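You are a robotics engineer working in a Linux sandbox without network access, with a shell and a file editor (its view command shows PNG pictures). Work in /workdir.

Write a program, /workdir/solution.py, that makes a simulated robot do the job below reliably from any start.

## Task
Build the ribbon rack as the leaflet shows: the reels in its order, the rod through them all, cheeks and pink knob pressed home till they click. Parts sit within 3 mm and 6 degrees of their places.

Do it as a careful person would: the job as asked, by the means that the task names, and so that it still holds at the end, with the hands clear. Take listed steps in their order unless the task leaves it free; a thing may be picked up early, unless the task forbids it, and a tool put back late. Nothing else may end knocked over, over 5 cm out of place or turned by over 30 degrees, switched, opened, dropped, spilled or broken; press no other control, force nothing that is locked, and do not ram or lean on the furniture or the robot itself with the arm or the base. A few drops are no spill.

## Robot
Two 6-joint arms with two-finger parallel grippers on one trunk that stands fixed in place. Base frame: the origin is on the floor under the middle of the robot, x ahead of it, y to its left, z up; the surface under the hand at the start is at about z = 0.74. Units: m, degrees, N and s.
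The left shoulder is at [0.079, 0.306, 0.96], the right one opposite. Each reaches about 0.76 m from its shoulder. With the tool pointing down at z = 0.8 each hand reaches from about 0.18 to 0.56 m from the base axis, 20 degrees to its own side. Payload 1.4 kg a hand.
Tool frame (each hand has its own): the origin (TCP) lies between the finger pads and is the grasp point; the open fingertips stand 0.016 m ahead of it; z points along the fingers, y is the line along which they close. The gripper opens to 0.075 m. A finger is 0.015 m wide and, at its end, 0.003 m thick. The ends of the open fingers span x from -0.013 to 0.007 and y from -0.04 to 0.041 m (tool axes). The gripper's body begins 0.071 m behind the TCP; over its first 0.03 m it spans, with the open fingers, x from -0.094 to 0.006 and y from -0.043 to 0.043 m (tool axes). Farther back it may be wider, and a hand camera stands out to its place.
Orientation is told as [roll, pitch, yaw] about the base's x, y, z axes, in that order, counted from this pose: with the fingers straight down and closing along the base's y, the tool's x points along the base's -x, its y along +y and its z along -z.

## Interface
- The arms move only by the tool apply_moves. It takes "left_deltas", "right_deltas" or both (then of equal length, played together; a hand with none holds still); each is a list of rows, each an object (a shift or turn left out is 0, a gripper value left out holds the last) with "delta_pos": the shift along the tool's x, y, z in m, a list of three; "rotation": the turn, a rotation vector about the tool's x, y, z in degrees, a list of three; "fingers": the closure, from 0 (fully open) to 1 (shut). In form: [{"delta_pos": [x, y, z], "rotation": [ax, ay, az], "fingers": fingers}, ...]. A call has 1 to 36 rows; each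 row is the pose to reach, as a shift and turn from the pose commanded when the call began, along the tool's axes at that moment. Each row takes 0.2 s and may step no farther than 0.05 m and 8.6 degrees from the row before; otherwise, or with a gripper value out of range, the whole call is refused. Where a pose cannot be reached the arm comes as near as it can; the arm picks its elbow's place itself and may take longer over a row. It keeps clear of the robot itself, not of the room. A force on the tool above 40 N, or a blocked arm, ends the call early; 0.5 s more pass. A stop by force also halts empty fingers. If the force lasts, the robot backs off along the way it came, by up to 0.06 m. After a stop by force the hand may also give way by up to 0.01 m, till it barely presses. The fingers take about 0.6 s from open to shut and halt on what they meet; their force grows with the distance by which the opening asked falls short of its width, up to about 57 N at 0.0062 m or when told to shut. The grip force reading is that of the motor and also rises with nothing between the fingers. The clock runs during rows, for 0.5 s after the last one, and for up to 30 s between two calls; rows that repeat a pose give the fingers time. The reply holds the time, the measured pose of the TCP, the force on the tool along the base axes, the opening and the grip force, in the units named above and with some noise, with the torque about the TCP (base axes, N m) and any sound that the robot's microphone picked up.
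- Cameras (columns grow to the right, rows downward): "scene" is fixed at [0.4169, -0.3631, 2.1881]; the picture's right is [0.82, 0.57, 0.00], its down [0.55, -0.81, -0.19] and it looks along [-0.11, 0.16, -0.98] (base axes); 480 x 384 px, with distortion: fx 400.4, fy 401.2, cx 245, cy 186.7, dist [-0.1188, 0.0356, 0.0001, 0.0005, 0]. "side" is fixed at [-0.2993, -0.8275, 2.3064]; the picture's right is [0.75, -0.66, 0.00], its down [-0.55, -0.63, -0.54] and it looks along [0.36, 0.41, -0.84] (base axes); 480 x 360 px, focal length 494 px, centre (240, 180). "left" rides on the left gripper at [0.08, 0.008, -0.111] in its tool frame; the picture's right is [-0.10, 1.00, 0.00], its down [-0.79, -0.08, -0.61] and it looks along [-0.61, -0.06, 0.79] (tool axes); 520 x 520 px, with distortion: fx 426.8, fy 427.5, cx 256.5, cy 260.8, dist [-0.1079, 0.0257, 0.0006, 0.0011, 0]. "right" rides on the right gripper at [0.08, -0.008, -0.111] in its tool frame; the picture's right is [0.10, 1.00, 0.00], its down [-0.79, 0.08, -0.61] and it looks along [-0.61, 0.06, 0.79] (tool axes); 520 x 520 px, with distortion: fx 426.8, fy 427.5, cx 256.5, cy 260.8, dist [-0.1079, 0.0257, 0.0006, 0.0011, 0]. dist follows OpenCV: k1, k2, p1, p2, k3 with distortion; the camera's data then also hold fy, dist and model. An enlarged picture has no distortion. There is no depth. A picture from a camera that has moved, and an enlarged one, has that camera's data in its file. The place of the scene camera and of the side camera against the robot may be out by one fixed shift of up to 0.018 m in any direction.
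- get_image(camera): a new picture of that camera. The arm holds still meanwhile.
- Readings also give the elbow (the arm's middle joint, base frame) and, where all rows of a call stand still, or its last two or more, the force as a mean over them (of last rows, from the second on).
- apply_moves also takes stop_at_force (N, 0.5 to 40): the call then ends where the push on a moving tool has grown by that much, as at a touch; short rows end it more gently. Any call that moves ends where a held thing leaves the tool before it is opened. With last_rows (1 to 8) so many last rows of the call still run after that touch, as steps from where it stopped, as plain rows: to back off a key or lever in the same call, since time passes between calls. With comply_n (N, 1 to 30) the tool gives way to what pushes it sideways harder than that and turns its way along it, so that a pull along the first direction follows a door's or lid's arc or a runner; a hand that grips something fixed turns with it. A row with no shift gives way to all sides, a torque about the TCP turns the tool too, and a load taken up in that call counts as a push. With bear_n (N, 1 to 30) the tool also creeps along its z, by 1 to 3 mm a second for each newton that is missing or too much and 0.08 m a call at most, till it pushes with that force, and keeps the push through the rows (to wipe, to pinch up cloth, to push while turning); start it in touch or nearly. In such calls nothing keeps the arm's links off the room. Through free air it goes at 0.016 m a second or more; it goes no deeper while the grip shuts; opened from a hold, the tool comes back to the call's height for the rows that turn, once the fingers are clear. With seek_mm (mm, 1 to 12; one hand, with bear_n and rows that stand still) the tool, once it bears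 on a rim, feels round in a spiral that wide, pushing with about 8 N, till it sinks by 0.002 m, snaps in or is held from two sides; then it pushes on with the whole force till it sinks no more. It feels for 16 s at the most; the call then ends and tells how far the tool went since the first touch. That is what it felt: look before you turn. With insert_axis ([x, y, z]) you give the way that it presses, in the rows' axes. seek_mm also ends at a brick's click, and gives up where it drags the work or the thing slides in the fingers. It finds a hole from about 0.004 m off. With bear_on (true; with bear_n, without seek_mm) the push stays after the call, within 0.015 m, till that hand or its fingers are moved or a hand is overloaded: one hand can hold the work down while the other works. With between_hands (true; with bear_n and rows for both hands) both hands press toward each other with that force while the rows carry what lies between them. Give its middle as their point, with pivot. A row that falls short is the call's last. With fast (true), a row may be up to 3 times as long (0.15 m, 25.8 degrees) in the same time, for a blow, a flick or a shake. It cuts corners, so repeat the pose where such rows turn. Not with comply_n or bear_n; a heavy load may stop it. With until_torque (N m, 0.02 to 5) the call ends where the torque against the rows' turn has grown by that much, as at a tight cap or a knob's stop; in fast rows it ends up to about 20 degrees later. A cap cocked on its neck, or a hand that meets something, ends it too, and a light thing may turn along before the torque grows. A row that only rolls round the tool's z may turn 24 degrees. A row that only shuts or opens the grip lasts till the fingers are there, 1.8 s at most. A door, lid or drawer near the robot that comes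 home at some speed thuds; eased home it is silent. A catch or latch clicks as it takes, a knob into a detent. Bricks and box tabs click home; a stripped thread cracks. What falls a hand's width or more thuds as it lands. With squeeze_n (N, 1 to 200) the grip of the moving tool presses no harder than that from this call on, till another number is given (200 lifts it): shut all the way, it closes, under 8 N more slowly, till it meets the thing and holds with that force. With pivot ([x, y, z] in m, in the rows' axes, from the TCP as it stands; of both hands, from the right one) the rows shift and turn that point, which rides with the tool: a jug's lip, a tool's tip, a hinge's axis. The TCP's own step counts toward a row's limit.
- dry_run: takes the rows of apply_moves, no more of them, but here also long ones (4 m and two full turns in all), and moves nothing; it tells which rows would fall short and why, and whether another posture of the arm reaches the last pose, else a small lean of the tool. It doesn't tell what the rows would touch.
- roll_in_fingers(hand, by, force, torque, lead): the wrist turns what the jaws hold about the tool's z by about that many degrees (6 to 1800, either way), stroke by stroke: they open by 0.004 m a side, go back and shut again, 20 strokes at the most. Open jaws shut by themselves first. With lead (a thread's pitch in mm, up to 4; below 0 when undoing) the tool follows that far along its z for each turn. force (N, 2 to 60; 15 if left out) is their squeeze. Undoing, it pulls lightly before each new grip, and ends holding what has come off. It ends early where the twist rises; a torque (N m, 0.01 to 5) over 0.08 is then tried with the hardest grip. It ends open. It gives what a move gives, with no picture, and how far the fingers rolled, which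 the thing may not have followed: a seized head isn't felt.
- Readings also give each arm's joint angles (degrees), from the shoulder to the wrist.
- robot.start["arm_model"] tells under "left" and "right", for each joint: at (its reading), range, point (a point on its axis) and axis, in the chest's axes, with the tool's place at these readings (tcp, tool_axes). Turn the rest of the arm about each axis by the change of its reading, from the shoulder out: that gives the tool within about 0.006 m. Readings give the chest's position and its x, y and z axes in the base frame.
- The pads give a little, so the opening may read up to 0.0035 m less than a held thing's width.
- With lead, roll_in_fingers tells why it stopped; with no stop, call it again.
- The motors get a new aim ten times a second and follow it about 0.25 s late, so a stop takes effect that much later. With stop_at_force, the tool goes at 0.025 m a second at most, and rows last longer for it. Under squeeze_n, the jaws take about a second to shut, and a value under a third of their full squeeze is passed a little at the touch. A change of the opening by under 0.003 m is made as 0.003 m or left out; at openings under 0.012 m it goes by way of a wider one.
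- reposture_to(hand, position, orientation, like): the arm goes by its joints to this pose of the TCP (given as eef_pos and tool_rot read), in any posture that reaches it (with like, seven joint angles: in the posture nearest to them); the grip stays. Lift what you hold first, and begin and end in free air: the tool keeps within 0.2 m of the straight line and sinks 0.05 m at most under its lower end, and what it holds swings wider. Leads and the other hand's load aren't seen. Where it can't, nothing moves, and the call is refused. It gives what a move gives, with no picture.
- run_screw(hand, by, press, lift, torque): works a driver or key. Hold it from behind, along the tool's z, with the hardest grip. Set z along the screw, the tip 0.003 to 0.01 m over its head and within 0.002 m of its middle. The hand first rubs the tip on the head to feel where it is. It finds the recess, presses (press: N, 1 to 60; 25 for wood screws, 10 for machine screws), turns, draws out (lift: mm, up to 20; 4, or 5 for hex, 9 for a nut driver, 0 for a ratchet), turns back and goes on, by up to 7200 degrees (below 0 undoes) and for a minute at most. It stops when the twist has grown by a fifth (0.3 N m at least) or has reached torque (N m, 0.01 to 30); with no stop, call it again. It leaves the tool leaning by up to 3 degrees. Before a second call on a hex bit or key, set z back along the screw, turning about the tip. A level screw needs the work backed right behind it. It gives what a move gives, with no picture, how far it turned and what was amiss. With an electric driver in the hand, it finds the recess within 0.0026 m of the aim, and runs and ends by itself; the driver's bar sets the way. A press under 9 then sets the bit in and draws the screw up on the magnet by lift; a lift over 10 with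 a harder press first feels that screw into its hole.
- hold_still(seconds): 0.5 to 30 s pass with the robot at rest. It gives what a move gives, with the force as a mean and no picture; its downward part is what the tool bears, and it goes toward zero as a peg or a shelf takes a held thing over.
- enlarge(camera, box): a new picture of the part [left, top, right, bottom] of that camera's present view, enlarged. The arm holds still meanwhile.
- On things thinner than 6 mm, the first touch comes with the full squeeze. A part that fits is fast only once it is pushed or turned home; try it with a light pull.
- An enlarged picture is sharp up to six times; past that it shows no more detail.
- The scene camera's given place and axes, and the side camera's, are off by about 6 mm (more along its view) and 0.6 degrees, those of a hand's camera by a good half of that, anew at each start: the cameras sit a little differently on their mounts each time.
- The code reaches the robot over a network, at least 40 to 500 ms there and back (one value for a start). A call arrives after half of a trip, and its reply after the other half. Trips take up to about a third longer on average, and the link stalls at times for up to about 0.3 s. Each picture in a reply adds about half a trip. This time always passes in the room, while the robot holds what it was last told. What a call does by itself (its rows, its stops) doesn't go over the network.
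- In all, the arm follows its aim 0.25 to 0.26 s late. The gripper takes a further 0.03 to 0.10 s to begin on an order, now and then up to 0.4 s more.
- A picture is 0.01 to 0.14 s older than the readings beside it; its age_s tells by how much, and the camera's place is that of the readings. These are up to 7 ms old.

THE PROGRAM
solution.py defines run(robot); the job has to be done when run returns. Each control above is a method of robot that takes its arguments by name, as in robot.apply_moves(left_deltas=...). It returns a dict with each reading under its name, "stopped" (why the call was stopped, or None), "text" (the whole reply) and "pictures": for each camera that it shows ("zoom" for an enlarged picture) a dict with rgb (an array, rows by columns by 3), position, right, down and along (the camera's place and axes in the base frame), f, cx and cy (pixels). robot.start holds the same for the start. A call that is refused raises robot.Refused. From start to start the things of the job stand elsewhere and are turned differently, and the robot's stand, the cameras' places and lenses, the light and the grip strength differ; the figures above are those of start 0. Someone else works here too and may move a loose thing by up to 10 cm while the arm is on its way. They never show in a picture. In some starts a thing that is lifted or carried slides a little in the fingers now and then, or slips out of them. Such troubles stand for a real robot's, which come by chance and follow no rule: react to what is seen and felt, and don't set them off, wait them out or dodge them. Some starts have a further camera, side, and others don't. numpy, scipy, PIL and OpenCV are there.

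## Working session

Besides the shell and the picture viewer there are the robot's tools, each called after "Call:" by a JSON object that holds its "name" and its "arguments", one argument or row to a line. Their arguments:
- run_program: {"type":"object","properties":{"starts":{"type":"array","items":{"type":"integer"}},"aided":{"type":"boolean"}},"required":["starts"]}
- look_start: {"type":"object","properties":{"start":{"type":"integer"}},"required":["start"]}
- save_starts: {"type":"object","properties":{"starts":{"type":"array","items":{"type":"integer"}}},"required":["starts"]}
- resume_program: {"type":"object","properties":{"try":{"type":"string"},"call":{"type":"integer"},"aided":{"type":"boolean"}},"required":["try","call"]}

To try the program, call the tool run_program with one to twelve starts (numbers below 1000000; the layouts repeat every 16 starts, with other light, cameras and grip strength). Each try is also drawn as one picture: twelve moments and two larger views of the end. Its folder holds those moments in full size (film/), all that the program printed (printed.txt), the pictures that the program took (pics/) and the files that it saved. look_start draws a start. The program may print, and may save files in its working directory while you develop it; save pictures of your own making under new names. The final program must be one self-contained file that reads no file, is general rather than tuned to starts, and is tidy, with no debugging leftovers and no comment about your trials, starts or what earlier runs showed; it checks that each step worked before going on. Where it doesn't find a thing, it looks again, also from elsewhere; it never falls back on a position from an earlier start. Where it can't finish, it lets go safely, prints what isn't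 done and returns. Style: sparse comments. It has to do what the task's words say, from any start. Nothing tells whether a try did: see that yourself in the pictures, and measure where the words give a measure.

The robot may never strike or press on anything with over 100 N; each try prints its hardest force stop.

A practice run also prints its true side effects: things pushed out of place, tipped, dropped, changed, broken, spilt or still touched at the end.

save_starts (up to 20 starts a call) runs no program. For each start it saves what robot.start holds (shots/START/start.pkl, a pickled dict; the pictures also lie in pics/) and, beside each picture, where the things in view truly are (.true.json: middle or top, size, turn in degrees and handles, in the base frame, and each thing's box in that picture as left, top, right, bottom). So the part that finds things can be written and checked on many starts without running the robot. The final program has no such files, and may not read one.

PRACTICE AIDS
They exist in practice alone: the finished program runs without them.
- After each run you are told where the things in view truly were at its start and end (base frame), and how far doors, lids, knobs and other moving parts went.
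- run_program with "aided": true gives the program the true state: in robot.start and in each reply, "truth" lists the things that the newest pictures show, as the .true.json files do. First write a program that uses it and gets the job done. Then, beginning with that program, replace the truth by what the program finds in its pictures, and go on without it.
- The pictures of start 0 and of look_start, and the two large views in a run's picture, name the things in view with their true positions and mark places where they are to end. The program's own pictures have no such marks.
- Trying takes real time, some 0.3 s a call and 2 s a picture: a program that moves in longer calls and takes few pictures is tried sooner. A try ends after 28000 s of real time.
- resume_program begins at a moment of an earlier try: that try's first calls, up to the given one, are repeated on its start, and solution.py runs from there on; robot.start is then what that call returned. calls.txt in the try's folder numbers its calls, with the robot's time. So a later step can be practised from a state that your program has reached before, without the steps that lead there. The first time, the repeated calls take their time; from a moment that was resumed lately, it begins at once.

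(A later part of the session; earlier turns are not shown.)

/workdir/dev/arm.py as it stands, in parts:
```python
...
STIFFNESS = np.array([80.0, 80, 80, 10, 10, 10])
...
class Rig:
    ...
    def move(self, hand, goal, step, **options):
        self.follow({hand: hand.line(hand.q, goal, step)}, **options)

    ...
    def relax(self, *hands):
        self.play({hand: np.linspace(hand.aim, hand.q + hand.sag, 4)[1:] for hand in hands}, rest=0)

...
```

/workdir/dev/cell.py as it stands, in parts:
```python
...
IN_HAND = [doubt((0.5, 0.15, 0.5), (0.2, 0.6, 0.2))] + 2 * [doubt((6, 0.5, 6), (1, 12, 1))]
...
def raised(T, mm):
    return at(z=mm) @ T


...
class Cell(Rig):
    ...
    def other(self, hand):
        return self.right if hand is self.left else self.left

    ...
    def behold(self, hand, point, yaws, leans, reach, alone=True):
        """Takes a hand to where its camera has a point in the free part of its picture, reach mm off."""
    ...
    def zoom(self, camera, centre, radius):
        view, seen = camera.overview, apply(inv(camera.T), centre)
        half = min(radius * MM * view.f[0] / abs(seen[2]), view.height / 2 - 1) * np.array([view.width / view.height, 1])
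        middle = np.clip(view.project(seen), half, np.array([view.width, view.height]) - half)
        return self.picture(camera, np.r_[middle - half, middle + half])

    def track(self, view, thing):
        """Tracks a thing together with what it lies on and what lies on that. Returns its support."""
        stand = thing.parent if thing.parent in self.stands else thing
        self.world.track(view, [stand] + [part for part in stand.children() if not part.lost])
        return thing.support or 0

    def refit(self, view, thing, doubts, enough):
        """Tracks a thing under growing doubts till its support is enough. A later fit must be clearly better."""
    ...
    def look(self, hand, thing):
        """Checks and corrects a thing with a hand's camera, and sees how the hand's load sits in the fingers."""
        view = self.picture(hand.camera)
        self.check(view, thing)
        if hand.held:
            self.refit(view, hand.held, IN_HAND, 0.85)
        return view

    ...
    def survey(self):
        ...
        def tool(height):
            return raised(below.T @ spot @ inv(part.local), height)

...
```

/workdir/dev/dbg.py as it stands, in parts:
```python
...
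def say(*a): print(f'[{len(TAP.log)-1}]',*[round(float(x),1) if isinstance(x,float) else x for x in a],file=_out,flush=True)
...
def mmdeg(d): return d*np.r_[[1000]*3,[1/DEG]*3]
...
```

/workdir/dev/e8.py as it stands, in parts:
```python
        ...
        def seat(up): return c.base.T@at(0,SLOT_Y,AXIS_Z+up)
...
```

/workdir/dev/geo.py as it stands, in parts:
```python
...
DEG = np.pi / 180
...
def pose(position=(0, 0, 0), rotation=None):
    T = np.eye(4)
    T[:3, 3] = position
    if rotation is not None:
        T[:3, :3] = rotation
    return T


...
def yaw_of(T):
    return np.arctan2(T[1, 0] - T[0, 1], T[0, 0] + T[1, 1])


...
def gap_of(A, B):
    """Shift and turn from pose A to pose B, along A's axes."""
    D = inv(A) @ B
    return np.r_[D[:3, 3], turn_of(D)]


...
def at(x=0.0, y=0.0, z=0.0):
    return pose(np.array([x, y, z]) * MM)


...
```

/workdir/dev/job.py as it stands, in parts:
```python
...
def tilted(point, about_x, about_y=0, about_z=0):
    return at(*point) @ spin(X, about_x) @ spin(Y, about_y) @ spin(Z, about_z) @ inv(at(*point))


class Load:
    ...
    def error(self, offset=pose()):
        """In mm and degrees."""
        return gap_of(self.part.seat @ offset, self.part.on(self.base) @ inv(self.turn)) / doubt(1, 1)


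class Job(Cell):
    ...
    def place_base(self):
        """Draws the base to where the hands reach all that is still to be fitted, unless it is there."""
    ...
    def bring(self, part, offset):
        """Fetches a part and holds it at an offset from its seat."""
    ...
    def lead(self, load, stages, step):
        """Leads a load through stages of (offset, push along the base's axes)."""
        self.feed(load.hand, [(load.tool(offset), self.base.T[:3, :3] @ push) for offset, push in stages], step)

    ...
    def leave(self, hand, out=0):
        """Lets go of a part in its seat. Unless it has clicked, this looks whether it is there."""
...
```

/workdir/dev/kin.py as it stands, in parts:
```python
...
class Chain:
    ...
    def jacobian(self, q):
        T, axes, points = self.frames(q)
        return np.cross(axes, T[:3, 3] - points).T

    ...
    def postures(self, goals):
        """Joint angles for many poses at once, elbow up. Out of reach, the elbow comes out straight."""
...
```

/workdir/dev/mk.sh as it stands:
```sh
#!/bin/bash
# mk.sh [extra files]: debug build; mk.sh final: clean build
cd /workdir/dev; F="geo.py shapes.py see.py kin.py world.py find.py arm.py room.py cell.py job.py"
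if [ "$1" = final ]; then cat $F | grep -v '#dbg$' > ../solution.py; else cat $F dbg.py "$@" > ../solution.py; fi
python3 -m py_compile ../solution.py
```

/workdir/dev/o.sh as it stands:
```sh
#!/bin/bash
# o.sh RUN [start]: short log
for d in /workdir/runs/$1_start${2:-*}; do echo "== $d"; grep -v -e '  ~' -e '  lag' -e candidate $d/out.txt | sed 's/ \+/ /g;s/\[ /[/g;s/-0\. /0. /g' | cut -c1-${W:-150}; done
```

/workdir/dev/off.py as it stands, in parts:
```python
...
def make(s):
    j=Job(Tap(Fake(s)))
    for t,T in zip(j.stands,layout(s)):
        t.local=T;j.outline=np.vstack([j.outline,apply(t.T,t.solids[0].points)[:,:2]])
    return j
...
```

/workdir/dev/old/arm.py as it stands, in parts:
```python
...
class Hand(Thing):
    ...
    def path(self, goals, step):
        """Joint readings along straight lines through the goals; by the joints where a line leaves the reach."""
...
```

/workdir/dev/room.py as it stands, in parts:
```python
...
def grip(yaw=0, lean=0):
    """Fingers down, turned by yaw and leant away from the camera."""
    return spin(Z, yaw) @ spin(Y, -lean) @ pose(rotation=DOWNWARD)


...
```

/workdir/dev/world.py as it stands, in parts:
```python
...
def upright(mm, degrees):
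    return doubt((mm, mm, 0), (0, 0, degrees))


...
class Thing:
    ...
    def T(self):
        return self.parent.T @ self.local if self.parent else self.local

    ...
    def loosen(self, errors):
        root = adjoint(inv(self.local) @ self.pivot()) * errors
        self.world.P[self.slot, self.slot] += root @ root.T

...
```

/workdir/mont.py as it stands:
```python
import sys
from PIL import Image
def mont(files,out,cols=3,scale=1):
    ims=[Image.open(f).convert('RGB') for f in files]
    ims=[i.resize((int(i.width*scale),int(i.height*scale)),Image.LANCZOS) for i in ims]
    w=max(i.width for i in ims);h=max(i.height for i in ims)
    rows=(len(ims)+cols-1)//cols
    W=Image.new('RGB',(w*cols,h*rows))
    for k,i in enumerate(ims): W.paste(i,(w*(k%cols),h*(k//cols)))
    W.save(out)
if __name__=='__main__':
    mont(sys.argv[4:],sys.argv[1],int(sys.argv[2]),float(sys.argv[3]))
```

View /tmp/m.jpg

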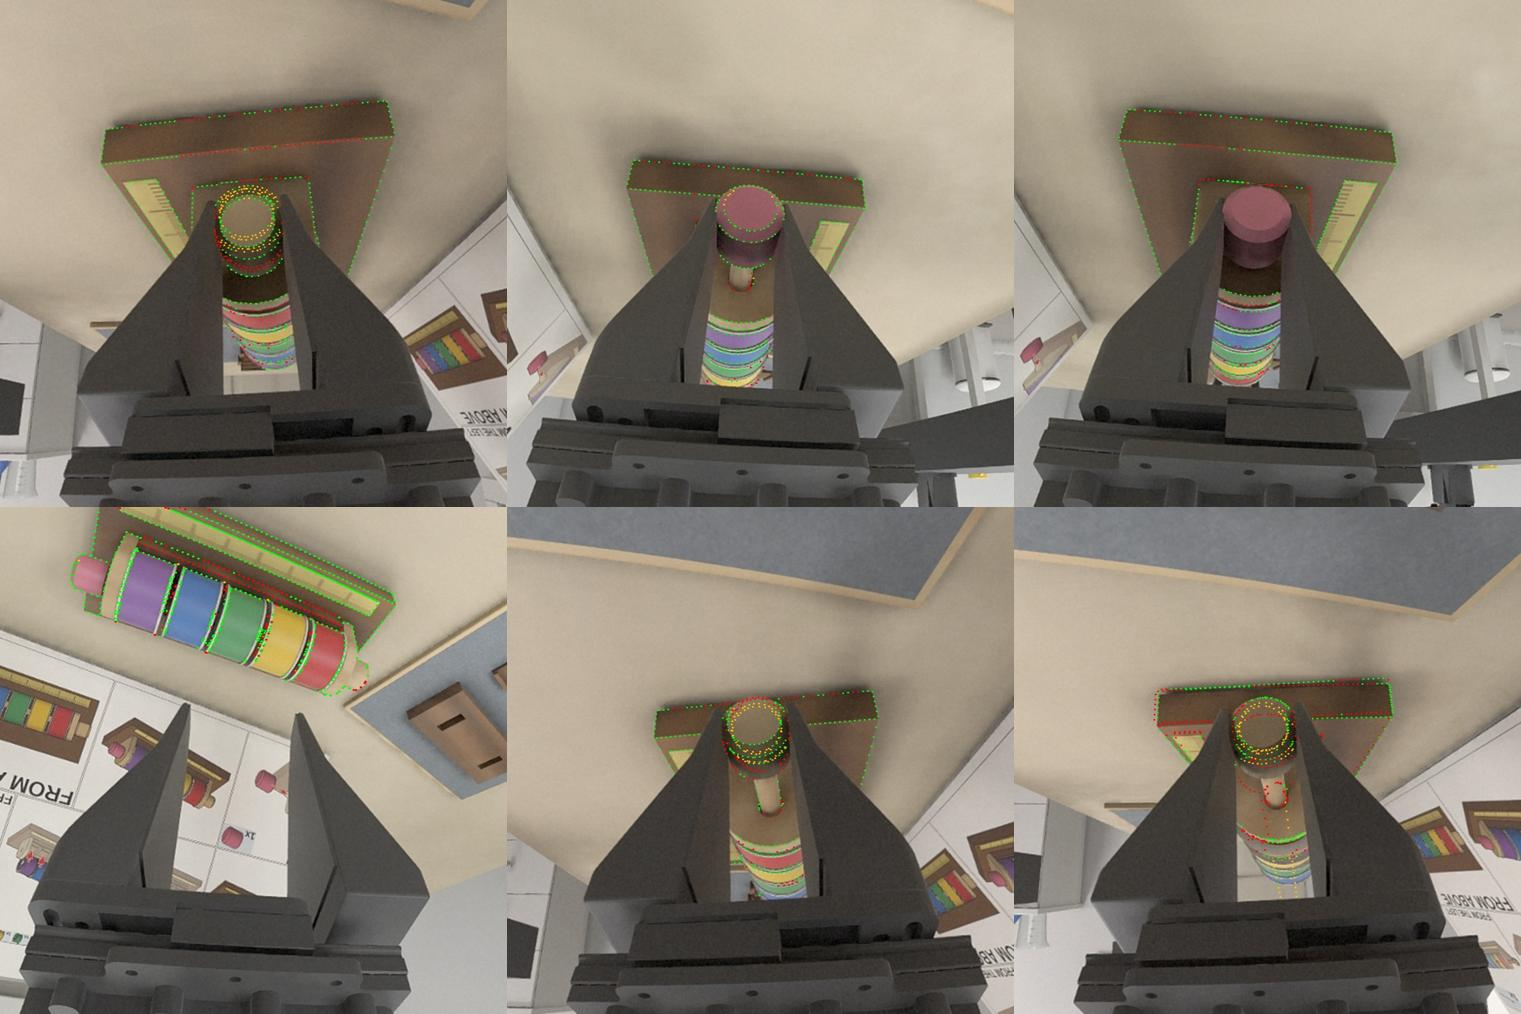

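```bash
cd /workdir/dev; mkdir -p old/v021; cp *.py old/v021/
cat > e10.py <<'E'
def _trial(self,cheek,n):
    out = np.sign(cheek.seat[1, 3])
    def corner(x, y, z, tilt=1):
        return at(x, out * y, 12 + z) @ tilted((13, out * 4.9, -43), -out * 6 * tilt, 7 * tilt)
    load = self.bring(cheek, corner(-4.5, 5.5, 40))
    hand, watcher = load.hand, self.other(load.hand)
    yaws = yaw_of(self.base.T) / DEG - watcher.sign * np.array([75, 60, 45])
    self.track(self.behold(watcher, cheek.T[:3, 3] - 0.05 * Z, yaws, (40, 30, 50), 430, alone=False), self.base)
    for attempt in range(n):
        self.move(hand, load.tool(corner(-4.5, 5.5, 14)), 6)
        self.look(hand, self.base)
        if attempt==0:
            view = self.zoom(watcher.camera, cheek.T[:3, 3] - 0.025 * Z, 70)
            self.track(view, self.base)
            self.refit(view, cheek, IN_HAND, 0.85)
        h=load.error(corner(-4.5, 5.5, 14));b=self.base.T
        self.lead(load, [(corner(-4.5, 5.5, 4), (0, 0, 0)), (corner(-4.5, 5.5, -3), (0, 0, -1)),
                         (corner(-4.5, -4, -5), (0, -1.5 * out, -1)), (corner(8, 1, -6), (1, 0, -1.5)),
                         (corner(3, 1, -8), (1, 0.5 * out, -3.5)), (corner(1, 0.5, -10, 0), (0, 0, -3.5)), (pose(), (0, 0, -3))], 1.5)
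        f=load.error()
        self.relax(hand)
        if cheek.fitted:
            say('T snap',h[:3],f);return self.leave(hand)
        self.base.loosen(upright(3, 1.5));hand.loosen(np.full(6, 0.2 * DEG))
        view = self.zoom(watcher.camera, cheek.T[:3, 3] - 0.025 * Z, 60)
        self.track(view, self.base);self.refit(view, cheek, IN_HAND, 0.85)
        e=load.error()
        say('T','IN ' if e[2]<7 else 'out',h[:3],f,e,'base',mmdeg(gap_of(b,self.base.T))[[0,1,5]])
        self.move(hand, raised(hand.T, 40 - load.error()[2]), 5, rest=0)
def _run(robot):
    j=Job(robot);j.survey();j.place_base()
    for c in j.cheeks:
        _trial(j,c,6)
        if not c.fitted: break
E
./mk.sh e10.py
```

```text
(no output)
```

Call:
{"name": "run_program", "arguments": {
  "starts": [0,1,2,5]
}}

```text
start 0: the program ran to its end; ended at 163 s after 66 calls; force stops 0; side effects: rb cheek1 is still touched; picture: runs/022_start0/film.png
truly, at the start (base frame, m): ribbon rack base middle [0.454, -0.146, 0.759], turned -90.0 degrees; red ribbon reel middle [0.467, -0.541, 0.775], turned -3.0 degrees; yellow ribbon reel middle [0.349, -0.5, 0.775], turned -3.0 degrees; green ribbon reel middle [0.474, -0.391, 0.775], turned -2.0 degrees; blue ribbon reel middle [0.353, -0.42, 0.775], turned -2.0 degrees; purple ribbon reel middle [0.471, -0.466, 0.775], turned -3.0 degrees; rack rod middle [0.328, 0.223, 0.774], turned -12.0 degrees; rack cheek middle [0.485, 0.237, 0.782], turned -102.0 degrees; rack cheek middle [0.464, 0.139, 0.782], turned -102.0 degrees; end knob middle [0.392, 0.144, 0.764], turned -12.0 degrees; ribbon rack reel parts board middle [0.411, -0.463, 0.754], turned -93.0 degrees; ribbon rack frame parts board middle [0.416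, 0.201, 0.756], turned -102.0 degrees; leaflet middle [0.696, -0.125, 0.873], turned -88.0 degrees
truly, at the end (base frame, m): ribbon rack base middle [0.454, -0.143, 0.759], turned -90.0 degrees; red ribbon reel middle [0.467, -0.541, 0.775], turned -3.0 degrees; yellow ribbon reel middle [0.349, -0.5, 0.775], turned -3.0 degrees; green ribbon reel middle [0.474, -0.391, 0.775], turned -2.0 degrees; blue ribbon reel middle [0.353, -0.42, 0.775], turned -2.0 degrees; purple ribbon reel middle [0.471, -0.466, 0.775], turned -3.0 degrees; rack rod middle [0.328, 0.223, 0.774], turned -12.0 degrees; rack cheek middle [0.486, 0.237, 0.782], turned -102.0 degrees; rack cheek middle [0.454, -0.232, 0.819], turned -90.0 degrees; end knob middle [0.392, 0.144, 0.764], turned -12.0 degrees; ribbon rack reel parts board middle [0.411, -0.463, 0.754], turned -93.0 degrees; leaflet middle [0.696, -0.125, 0.873], turned -88.0 degrees; ribbon rack frame parts board middle [0.417, 0.2, 0.756], turned -102.0 degrees

start 1: the program ran to its end; ended at 192 s after 74 calls; force stops 0; side effects: rb cheek1 is still touched; picture: runs/022_start1/film.png
truly, at the start (base frame, m): ribbon rack base middle [0.439, 0.073, 0.759], turned -110.0 degrees; red ribbon reel middle [0.49, -0.326, 0.775], turned -1.0 degrees; yellow ribbon reel middle [0.371, -0.289, 0.775], turned -1.0 degrees; green ribbon reel middle [0.493, -0.176, 0.775], turned 0.0 degrees; blue ribbon reel middle [0.372, -0.209, 0.775], turned -1.0 degrees; purple ribbon reel middle [0.491, -0.251, 0.775], turned -1.0 degrees; rack rod middle [0.319, 0.402, 0.774], turned -10.0 degrees; rack cheek middle [0.476, 0.42, 0.782], turned -100.0 degrees; rack cheek middle [0.458, 0.322, 0.782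], turned -100.0 degrees; end knob middle [0.386, 0.325, 0.764], turned -10.0 degrees; ribbon rack frame parts board middle [0.408, 0.382, 0.756], turned -100.0 degrees; ribbon rack reel parts board middle [0.431, -0.25, 0.754], turned -91.0 degrees
truly, at the end (base frame, m): ribbon rack base middle [0.387, 0.052, 0.759], turned -78.0 degrees; red ribbon reel middle [0.49, -0.326, 0.775], turned -1.0 degrees; yellow ribbon reel middle [0.371, -0.289, 0.775], turned -1.0 degrees; green ribbon reel middle [0.493, -0.176, 0.775], turned 0.0 degrees; blue ribbon reel middle [0.372, -0.209, 0.775], turned -1.0 degrees; purple ribbon reel middle [0.491, -0.251, 0.775], turned -1.0 degrees; rack rod middle [0.319, 0.402, 0.774], turned -10.0 degrees; rack cheek middle [0.476, 0.42, 0.782], turned -100.0 degrees; rack cheek middle [0.401, -0.034, 0.818], turned -78.0 degrees; end knob middle [0.385, 0.325, 0.764], turned -10.0 degrees; ribbon rack reel parts board middle [0.431, -0.25, 0.754], turned -91.0 degrees; leaflet middle [0.767, 0.11, 0.873], turned -83.0 degrees; ribbon rack frame parts board middle [0.408, 0.382, 0.756], turned -100.0 degrees; doll quilt middle [0.641, -0.482, 0.759], its own corners [[0.617, -0.525, 0.741], [0.552, -0.471, 0.741], [0.772, -0.483, 0.741], [0.724, -0.597, 0.741]], 26% lying open

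start 2: the program ran to its end; ended at 30 s after 13 calls; force stops 0; side effects: none; picture: runs/022_start2/film.png
truly, at the start (base frame, m): ribbon rack base middle [0.564, 0.04, 0.759], turned -94.0 degrees; red ribbon reel middle [0.569, -0.336, 0.775], turned 1.0 degrees; yellow ribbon reel middle [0.449, -0.303, 0.775], turned 1.0 degrees; green ribbon reel middle [0.568, -0.186, 0.775], turned 1.0 degrees; blue ribbon reel middle [0.448, -0.223, 0.775], turned 1.0 degrees; purple ribbon reel middle [0.568, -0.261, 0.775], turned 1.0 degrees; rack rod middle [0.422, 0.354, 0.774], turned 6.0 degrees; rack cheek middle [0.568, 0.416, 0.782], turned -84.0 degrees; rack cheek middle [0.578, 0.317, 0.782], turned -84.0 degrees; end knob middle [0.508, 0.299, 0.764], turned 6.0 degrees; ribbon rack reel parts board middle [0.508, -0.262, 0.754], turned -89.0 degrees
truly, at the end (base frame, m): ribbon rack base middle [0.652, 0.018, 0.759], turned -93.0 degrees; red ribbon reel middle [0.569, -0.336, 0.775], turned 1.0 degrees; yellow ribbon reel middle [0.449, -0.303, 0.775], turned 1.0 degrees; green ribbon reel middle [0.568, -0.186, 0.775], turned 1.0 degrees; blue ribbon reel middle [0.448, -0.223, 0.775], turned 1.0 degrees; purple ribbon reel middle [0.568, -0.261, 0.775], turned 1.0 degrees; rack rod middle [0.422, 0.354, 0.774], turned 6.0 degrees; rack cheek middle [0.568, 0.416, 0.782], turned -84.0 degrees; rack cheek middle [0.578, 0.317, 0.782], turned -84.0 degrees; end knob middle [0.508, 0.299, 0.764], turned 6.0 degrees; leaflet middle [0.858, 0.083, 0.873], turned -105.0 degrees; ribbon rack frame parts board middle [0.513, 0.36, 0.756], turned -84.0 degrees; ribbon rack reel parts board middle [0.508, -0.262, 0.754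], turned -89.0 degrees

start 5: the program ran to its end; ended at 43 s after 18 calls; force stops 1, the hardest at 40 N; side effects: rb cheek1 is still touched; picture: runs/022_start5/film.png
truly, at the start (base frame, m): ribbon rack base middle [0.47, -0.057, 0.759], turned -91.0 degrees; red ribbon reel middle [0.451, -0.435, 0.775], turned -8.0 degrees; yellow ribbon reel middle [0.337, -0.383, 0.775], turned -8.0 degrees; green ribbon reel middle [0.472, -0.286, 0.775], turned -7.0 degrees; blue ribbon reel middle [0.348, -0.304, 0.775], turned -8.0 degrees; purple ribbon reel middle [0.462, -0.36, 0.775], turned -8.0 degrees; rack rod middle [0.342, 0.27, 0.774], turned 11.0 degrees; rack cheek middle [0.482, 0.344, 0.782], turned -79.0 degrees; rack cheek middle [0.501, 0.246, 0.782], turned -79.0 degrees; end knob middle [0.432, 0.223, 0.764], turned 11.0 degrees; ribbon rack reel parts board middle [0.402, -0.352, 0.754], turned -98.0 degrees; ribbon rack frame parts board middle [0.432, 0.284, 0.756], turned -79.0 degrees; leaflet middle [0.748, -0.047, 0.873], turned -85.0 degrees
truly, at the end (base frame, m): ribbon rack base middle [0.475, -0.061, 0.759], turned -92.0 degrees; red ribbon reel middle [0.451, -0.435, 0.775], turned -8.0 degrees; yellow ribbon reel middle [0.337, -0.383, 0.775], turned -8.0 degrees; green ribbon reel middle [0.472, -0.286, 0.775], turned -7.0 degrees; blue ribbon reel middle [0.348, -0.304, 0.775], turned -8.0 degrees; purple ribbon reel middle [0.462, -0.36, 0.775], turned -8.0 degrees; rack rod middle [0.342, 0.27, 0.774], turned 11.0 degrees; rack cheek middle [0.482, 0.344, 0.782], turned -79.0 degrees; rack cheek middle [0.441, -0.037, 0.801], turned -94.0 degrees; end knob middle [0.432, 0.223, 0.764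], turned 11.0 degrees; leaflet middle [0.748, -0.047, 0.873], turned -85.0 degrees; ribbon rack reel parts board middle [0.402, -0.352, 0.754], turned -98.0 degrees; ribbon rack frame parts board middle [0.432, 0.284, 0.756], turned -79.0 degrees; doll quilt middle [0.641, -0.582, 0.759], its own corners [[0.617, -0.625, 0.741], [0.552, -0.571, 0.741], [0.772, -0.583, 0.741], [0.724, -0.697, 0.741]], 26% lying open
```

```bash
cd /workdir/dev; W=170 ./o.sh 022 | grep -v -e reach -e station -e handle -e drawn
```

```text
== /workdir/runs/022_start0
[9] route right cheek 4.8 4.8 right yaw 78 lean 35 slope -0 48.0 True
[18] grasped right cheek 47.0 [-1.4 0. 0.1 0.3 0. 0. ]
[30] T out [-0.2 -4.5 -1.5] [-3.7 -1.1 11.4 -0.2 0.8 -0.1] [-4. -4.8 12.6 0.3 1. -0.6] base [0.1 0.5 0. ]
[37] T out [0.8 4.7 0.5] [-3.7 -1.9 12. -0.5 0.8 -0.6] [-5. -8.2 12.1 -0.9 0.8 -1.4] base [0.3 1. 0. ]
[44] T out [0.6 4.7 0.3] [-2.1 -2.3 12.3 -0.6 0.4 -0.6] [-3.2 -9. 11.8 -0.7 0.6 -1.3] base [0.4 0.5 0.1]
[51] T IN [0.5 4.9 1.3] [1. 4. 1.9 0.3 -0.7 0.7] [0.3 -2.7 0.5 0.7 -0.4 -0.4] base [0.2 1.3 0.2]
[58] T out [0.4 5.6 0.2] [-0.4 4.1 12.1 0.6 0.1 -0.3] [-1.2 -2.9 11.7 0.4 0.3 -0.9] base [-0.1 1.7 0.1]
[65] T IN [0.7 5.2 1.8] [0.9 4.3 1.9 0. -0.6 0.8] [0.3 -2.6 0.6 0.2 -0.4 -0.1] base [0.5 1.7 0.1]
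== /workdir/runs/022_start1
[15] grasped base 2.8 [-1.4 0.6 -1. 0.1 -0.2 0. ]
[20] route right cheek 0.0 0.0 left yaw -11 lean 15 slope 0 9.8 True
[26] grasped right cheek 9.6 [-0.9 1.7 -0.9 0. -0.3 -0.3]
[38] T out [-1. -0.4 0.1] [-6.9 -4.5 13. -0.7 0.6 -0.6] [-5.5 -1.8 12.7 0.2 0.6 -1. ] base [-0.4 1.3 0.1]
[45] T IN [-2.3 -2. 1.6] [0.6 -2.4 3.2 -0.1 -0.5 -0.1] [0.3 0.1 1.8 -0.2 0.4 -0.4] base [0.4 0.4 0.3]
[52] T out [-1.4 -0.1 1.6] [-4. -2.1 13. -0.3 -0.2 -0.6] [-2.9 0.8 12.2 0.4 -0.2 -0.9] base [-0.3 0.2 0. ]
[59] T out [-2.1 -1.7 2.1] [-2.9 -2.1 12.9 -0.3 -0.2 -0.6] [-1.8 1.2 12.1 0.2 0. -1. ] base [0.1 0.3 0. ]
[66] T out [-2.9 -1.2 2.4] [-2.5 -1.7 12.8 -0.4 -0.5 -0.5] [-1.6 1.1 12.2 0.1 -0.2 -0.8] base [-0.1 0.1 0. ]
[73] T out [-2.4 -2. 0.5] [-3.2 -1.4 12.3 -0.2 0.2 -0.7] [-2.1 1.1 12.1 0.3 0.5 -1.2] base [0.1 0.4 0.1]
== /workdir/runs/022_start2
[13] Traceback (most recent call last):
 File "solution.py", line 1564, in draw_base
 File "solution.py", line 1402, in grasp
 self.look(hand, thing)
 File "solution.py", line 1221, in look
 self.check(view, thing)
 File "solution.py", line 1216, in check
 raise Setback(f'the {thing.name} is not where it was')
<run_path>.Setback: the base is not where it was

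== /workdir/runs/022_start5
[9] route right cheek 4.9 4.9 left yaw -79 lean 45 slope -0 48.0 True
[15] grasped right cheek 47.6 [0.9 0.2 0. 0.2 0.2 -0.1]
[17] ! ['stops so far: 1, the hardest at 40 N', 'stopped in row 19 (left hand): the force on the tool passed its limit at 40 N (the readings are from after the stop); the
[18] ! ['stops so far: 1, the hardest at 40 N']
[18] Traceback (most recent call last):
 File "solution.py", line 1174, in travel
 self.follow({hand: self.journey(hand, goal)}, **options)
 File "solution.py", line 937, in follow
 self.play({hand: hand.aims(path) for hand, path in paths.items()}, rest, gap)
 File "solution.py", line 908, in play
 self.send({hand: hand.within_limits(aims[first:first + 36]) for hand, aims in rows.items()}, fingers)
 File "solution.py", line 922, in send
<run_path>.Setback: stopped in row 19 (left hand): the force on the tool passed its limit at 40 N (the readings are from after the stop); the commanded pose is now the me
```

```bash
cd /workdir/runs/022_start5; python3 - <<'E'
import pickle,numpy as np
np.set_printoptions(precision=1,suppress=True,linewidth=200)
L=pickle.load(open('log.pkl','rb'))
for i in range(14,19):
    n,k,r=L[i]
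    if 'left_eef_pos' in r: print(i,r['time_s'],r['left_eef_pos'],r['left_tool_rot'],r['left_contact_force'],r['left_finger_gap'],r['left_joint angles'],r['left_elbow'],'|',r['right_eef_pos'])
n,k,r=L[17]
from scipy.spatial.transform import Rotation as R
p=L[16][2];M=R.from_euler('xyz',p['left_tool_rot'],degrees=True).as_matrix()@np.diag([-1,1,-1])
for j,row in enumerate(k['left_deltas']): print(j+1,(np.array(p['left_eef_pos'])+M@row['delta_pos'])*1000,np.array(row['rotation']))
print(r['text'][-700:])
E
cd ../022_start1; python3 ../../mont.py /tmp/m.jpg 3 0.8 ov_038.jpg ov_052.jpg ov_059.jpg ../022_start0/ov_030.jpg ../022_start0/ov_044.jpg ../022_start5/film/11*.png
```

```text
14 35.0 [0.4995, 0.2545, 0.7932] [5.9, -45.8, -81.7] [-0.1, -0.6, 2.5] 0.0681 [-5.4, 40.8, 0.0, 98.7, 29.3, 45.0, -80.0] [0.2522, 0.3179, 1.16] | [0.2493, -0.5584, 0.951]
15 36.4 [0.5, 0.255, 0.7928] [6.2, -45.6, -82.0] [-0.5, -0.6, 4.6] 0.0476 [-5.4, 40.8, 0.0, 98.7, 29.1, 45.2, -80.1] [0.2522, 0.3179, 1.16] | [0.2494, -0.5584, 0.951]
16 37.9 [0.4996, 0.2548, 0.8085] [5.8, -45.6, -81.8] [0.2, -0.8, -3.1] 0.0476 [-5.4, 39.0, 0.0, 97.5, 32.4, 45.2, -80.2] [0.2449, 0.318, 1.165] | [0.2494, -0.5585, 0.951]
17 42.3 [0.4616, -0.0631, 0.8332] [-17.2, -31.5, -77.9] [4.2, -2.4, 2.4] 0.0474 [35.0, 72.6, 0.0, 25.5, 70.5, 56.2, -44.3] [0.2829, 0.144, 1.0391] | [0.2497, -0.5583, 0.9512]
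18 43.2 [0.4688, -0.0678, 0.8453] [-14.8, -33.5, -79.3] [-10.2, 6.6, 0.4] 0.0474 [35.0, 71.1, 0.0, 25.9, 68.9, 56.2, -44.5] [0.2811, 0.1451, 1.0462] | [0.2497, -0.5582, 0.9512]
1 [499.1 255.  821. ] [ 0.2  0.  -0.2]
2 [498.8 255.3 835.8] [ 0.2  0.  -0.2]
3 [498.5 255.5 850.5] [ 0.2  0.  -0.2]
4 [490.7 246.2 842.6] [ 3.3  0.4 -2.8]
5 [500.3 222.9 842.7] [ 5.3  1.2 -3.2]
6 [508.  198.4 843.1] [ 7.1  2.  -3.5]
7 [513.6 172.6 843.5] [ 8.9  2.9 -3.8]
8 [517.  145.9 844. ] [10.6  3.8 -4. ]
9 [518.2 118.5 844.6] [12.2  4.8 -4.2]
10 [516.9  90.5 845.2] [13.7  5.8 -4.3]
11 [513.1  62.2 846. ] [15.2  6.9 -4.5]
12 [506.9  33.9 846.8] [16.5  8.  -4.6]
13 [498.    5.9 847.7] [17.8  9.1 -4.6]
14 [486.7 -21.8 848.6] [19.  10.3 -4.6]
15 [472.8 -48.6 849.6] [20.  11.4 -4.6]
16 [446.2 -50.3 822.6] [24.  16.1 -7.6]
17 [418.9 -49.9 798.1] [ 27.8  21.  -10.5]
18 [406.5 -76.5 797.1] [27.1 20.8 -9. ]
19 [377.2 -88.9 798.7] [28.8 24.2 -9.7]
20 [370.1 -83.2 784.5] [ 30.1  26.3 -10.9]
21 [356.1 -71.6 762.4] [ 32.6  30.2 -13.2]
22 [368.  -81.7 777.9] [ 30.5  27.  -11.3]
23 [379.6 -91.4 794.6] [28.5 23.7 -9.4]
24 [386.  -97.  798.3] [27.4 22.  -8.4]
25 [ 392.4 -102.7  802. ] [26.3 20.2 -7.4]
26 [ 398.9 -108.5  805.7] [25.2 18.5 -6.4]
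27 [ 405.3 -114.2  809.4] [24.1 16.8 -5.5]
28 [ 411.8 -120.   813. ] [23.  15.1 -4.5]
29 [ 418.3 -125.7  816.7] [21.9 13.4 -3.5]
30 [ 424.8 -131.5  820.4] [20.7 11.7 -2.5]
31 [ 431.3 -137.3  824. ] [19.6 10.  -1.5]
32 [ 431.3 -137.3  824. ] [19.6 10.  -1.5]
33 [ 431.3 -137.3  824. ] [19.6 10.  -1.5]
34 [ 431.3 -137.3  824. ] [19.6 10.  -1.5]
44.3]
left_elbow: [0.2829, 0.144, 1.0391]
right_eef_pos: [0.2497, -0.5583, 0.9512]
right_tool_rot: [-0.8, -0.5, -30.3]
right_contact_force: [0.5, 0.4, 1.2]
right_ft_torque: [0.02, -0.01, -0.01]
right_finger_gap: 0.075
right_finger_force: 0.1
right_joint angles: [-50.7, 19.2, 0.0, 88.6, 71.5, 90.6, -20.4]
right_elbow: [0.1279, -0.3832, 1.2089]
left joints allow a turn about the tool's z of: [70.0, 0.0]
chest position: [-0.0, 0.0, 0.96]
chest axes: [[1.0, 0.0, 0.0], [0.0, 1.0, 0.0], [0.0, 0.0, 1.0]]
stops so far: 1, the hardest at 40 N
stopped in row 19 (left hand): the force on the tool passed its limit at 40 N (the readings are from after the stop); the commanded pose is now the measured one
```

View /tmp/m.jpg

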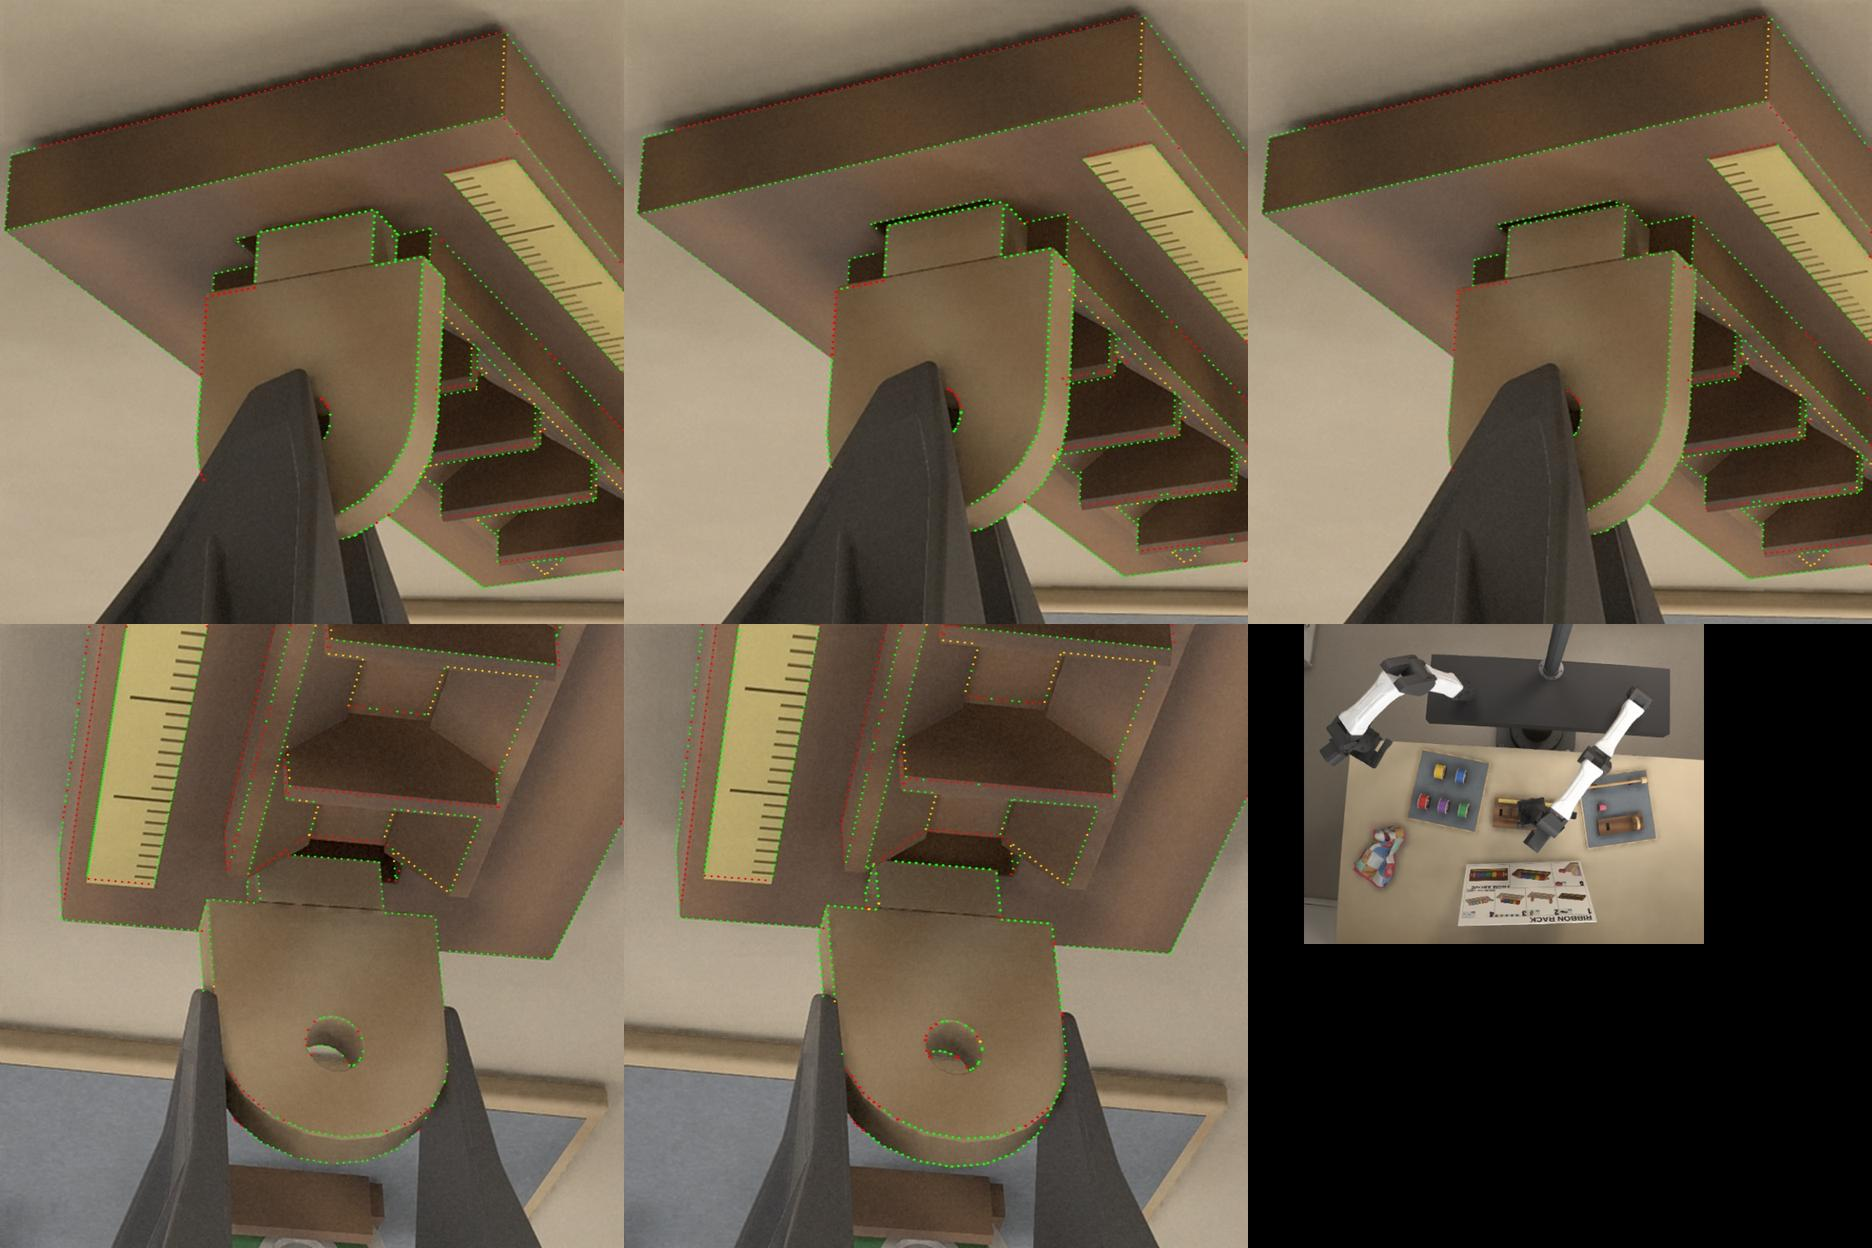

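```bash
cd /workdir/dev; cat off.py; cat > /tmp/t.py <<'E'
import sys;sys.path.insert(0,'.')
import os;os.environ['NOOV']='1'
import off;from off import *
off._out=open('/dev/null','w')
j=make(1);c=j.left.chain
print(np.degrees(c.limits).T)
sh,up,fo,la=c.links;print(abs(up),abs(fo),np.degrees(np.angle(fo/up)),abs(la),c.wrist)
for e in (0,10,20,24,30,34,40,45,50,60,70): print(e,round(1000*(abs(up)+abs(fo)-abs(up+fo*np.exp(1j*e*DEG)))))
for h,p,yaw,lean in ((j.left,(.4,-.05,.8),6,15),(j.left,(.42,-.07,.8),6,35),(j.left,(.4,.13,.8),6,15),(j.right,(.45,-.23,.8),90,35),(j.left,(.47,-.1,.8),-90,35)):
    q=h.chain.postures(pose(p)@grip(yaw,lean));J=h.chain.jacobian(q);print(q/DEG,(J/STIFFNESS@J.T*1000).ravel())
E
OMP_NUM_THREADS=1 python3 /tmp/t.py
```

```text
# offline planner check on the true layouts
import os,sys,pickle,json,time
os.environ['OUT']='/dev/null'
exec(open('/workdir/solution.py').read())
_out=sys.stdout
def layout(s):
    t=json.load(open(f'/workdir/shots/{s}/pics/000_scene.true.json'))['things']+json.load(open(f'/workdir/shots/{s}/pics/000_side.true.json'))['things']
    T={x['name']:x for x in t}
    def F(n): return flat(*T[n]['centre'][:2],(T[n]['yaw']+90)*DEG)
    rod=T['rack rod'];fr=flat(*rod['centre'][:2],rod['yaw']*DEG)@pose((.091,-.0035,0))
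    return F('ribbon rack base'),F('ribbon rack frame parts board') if 'ribbon rack frame parts board' in T else fr,F('ribbon rack reel parts board')
class Fake:
    Refused=Exception
    def __init__(s,n): s.start=pickle.load(open(f'/workdir/shots/{n}/start.pkl','rb'))
def make(s):
    j=Job(Tap(Fake(s)))
    for t,T in zip(j.stands,layout(s)):
        t.local=T;j.outline=np.vstack([j.outline,apply(t.T,t.solids[0].points)[:,:2]])
    return j
_logs={}
def state(run,n):
    """Job in its state at picture n of a run, and that picture."""
    if run not in _logs: _logs[run]=[pickle.load(open(f'/workdir/runs/{run}/{f}.pkl','rb')) for f in ('log','states')]
    L,S=_logs[run];f=Fake.__new__(Fake);f.start=L[0][2];j=Job(Tap(f));unsnap(j.world,S[n]);j.outline=S[n]['outline']
    cam=[t for t in j.world.things if t.name==S[n]['camera'] and not isinstance(t,Hand)][0]
    return j,View(list(L[n][2]['pictures'].values())[0],cam)
def pictures(run): return sorted(pickle.load(open(f'/workdir/runs/{run}/states.pkl','rb')))
if __name__=='__main__':
  for s in map(int,sys.argv[1:]):
    j=make(s);print('== start',s,flush=True);t0=time.time()
    def draw(goal): j.base.local=inv(j.table.T)@goal
    j.draw_base=draw;j.place_base();t1=time.time()
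    for p in j.parts:
        try: hand,hold,w,direct=j.route(p)
        except Setback as e: print(e)
        p.parent,p.local=j.base,p.seat
    print(round(t1-t0,1),round(time.time()-t1,1),flush=True)
[[-148.  -88.    2.  -88.    2. -118.]
 [ 173.  118.  175.   88.  178.  118.]]
0.26396844505762623 0.2521788823304879 -13.777236145589704 0.07398487888897631 [-0.   0.  -0.2]
0 4
10 0
20 1
24 2
30 5
34 8
40 13
45 19
50 26
60 41
70 61
[ 45.9  53.9  66.2  50.6 101.7  50.9] [ 6.7 -0.9  1.6 -0.9  6.9 -1.6  1.6 -1.6  3.6]
[ 51.3  50.3  76.4  32.7 118.9  51.9] [ 5.8 -0.4  2.7 -0.4  7.4 -2.2  2.7 -2.2  4.7]
[ 26.6  30.8 107.4  29.1  98.   31.7] [ 7.4 -1.4  2.  -1.4  5.5 -1.   2.  -1.   2.3]
[  1.6  36.4 100.2  42.2  55.  -88.1] [ 7.8 -0.2  1.8 -0.2  4.5  1.   1.8  1.   2.7]
[ 39.7  63.2  52.   40.7  63.8 -44.6] [ 7.5  0.2  2.4  0.2  6.1 -2.9  2.4 -2.9  5.7]
```

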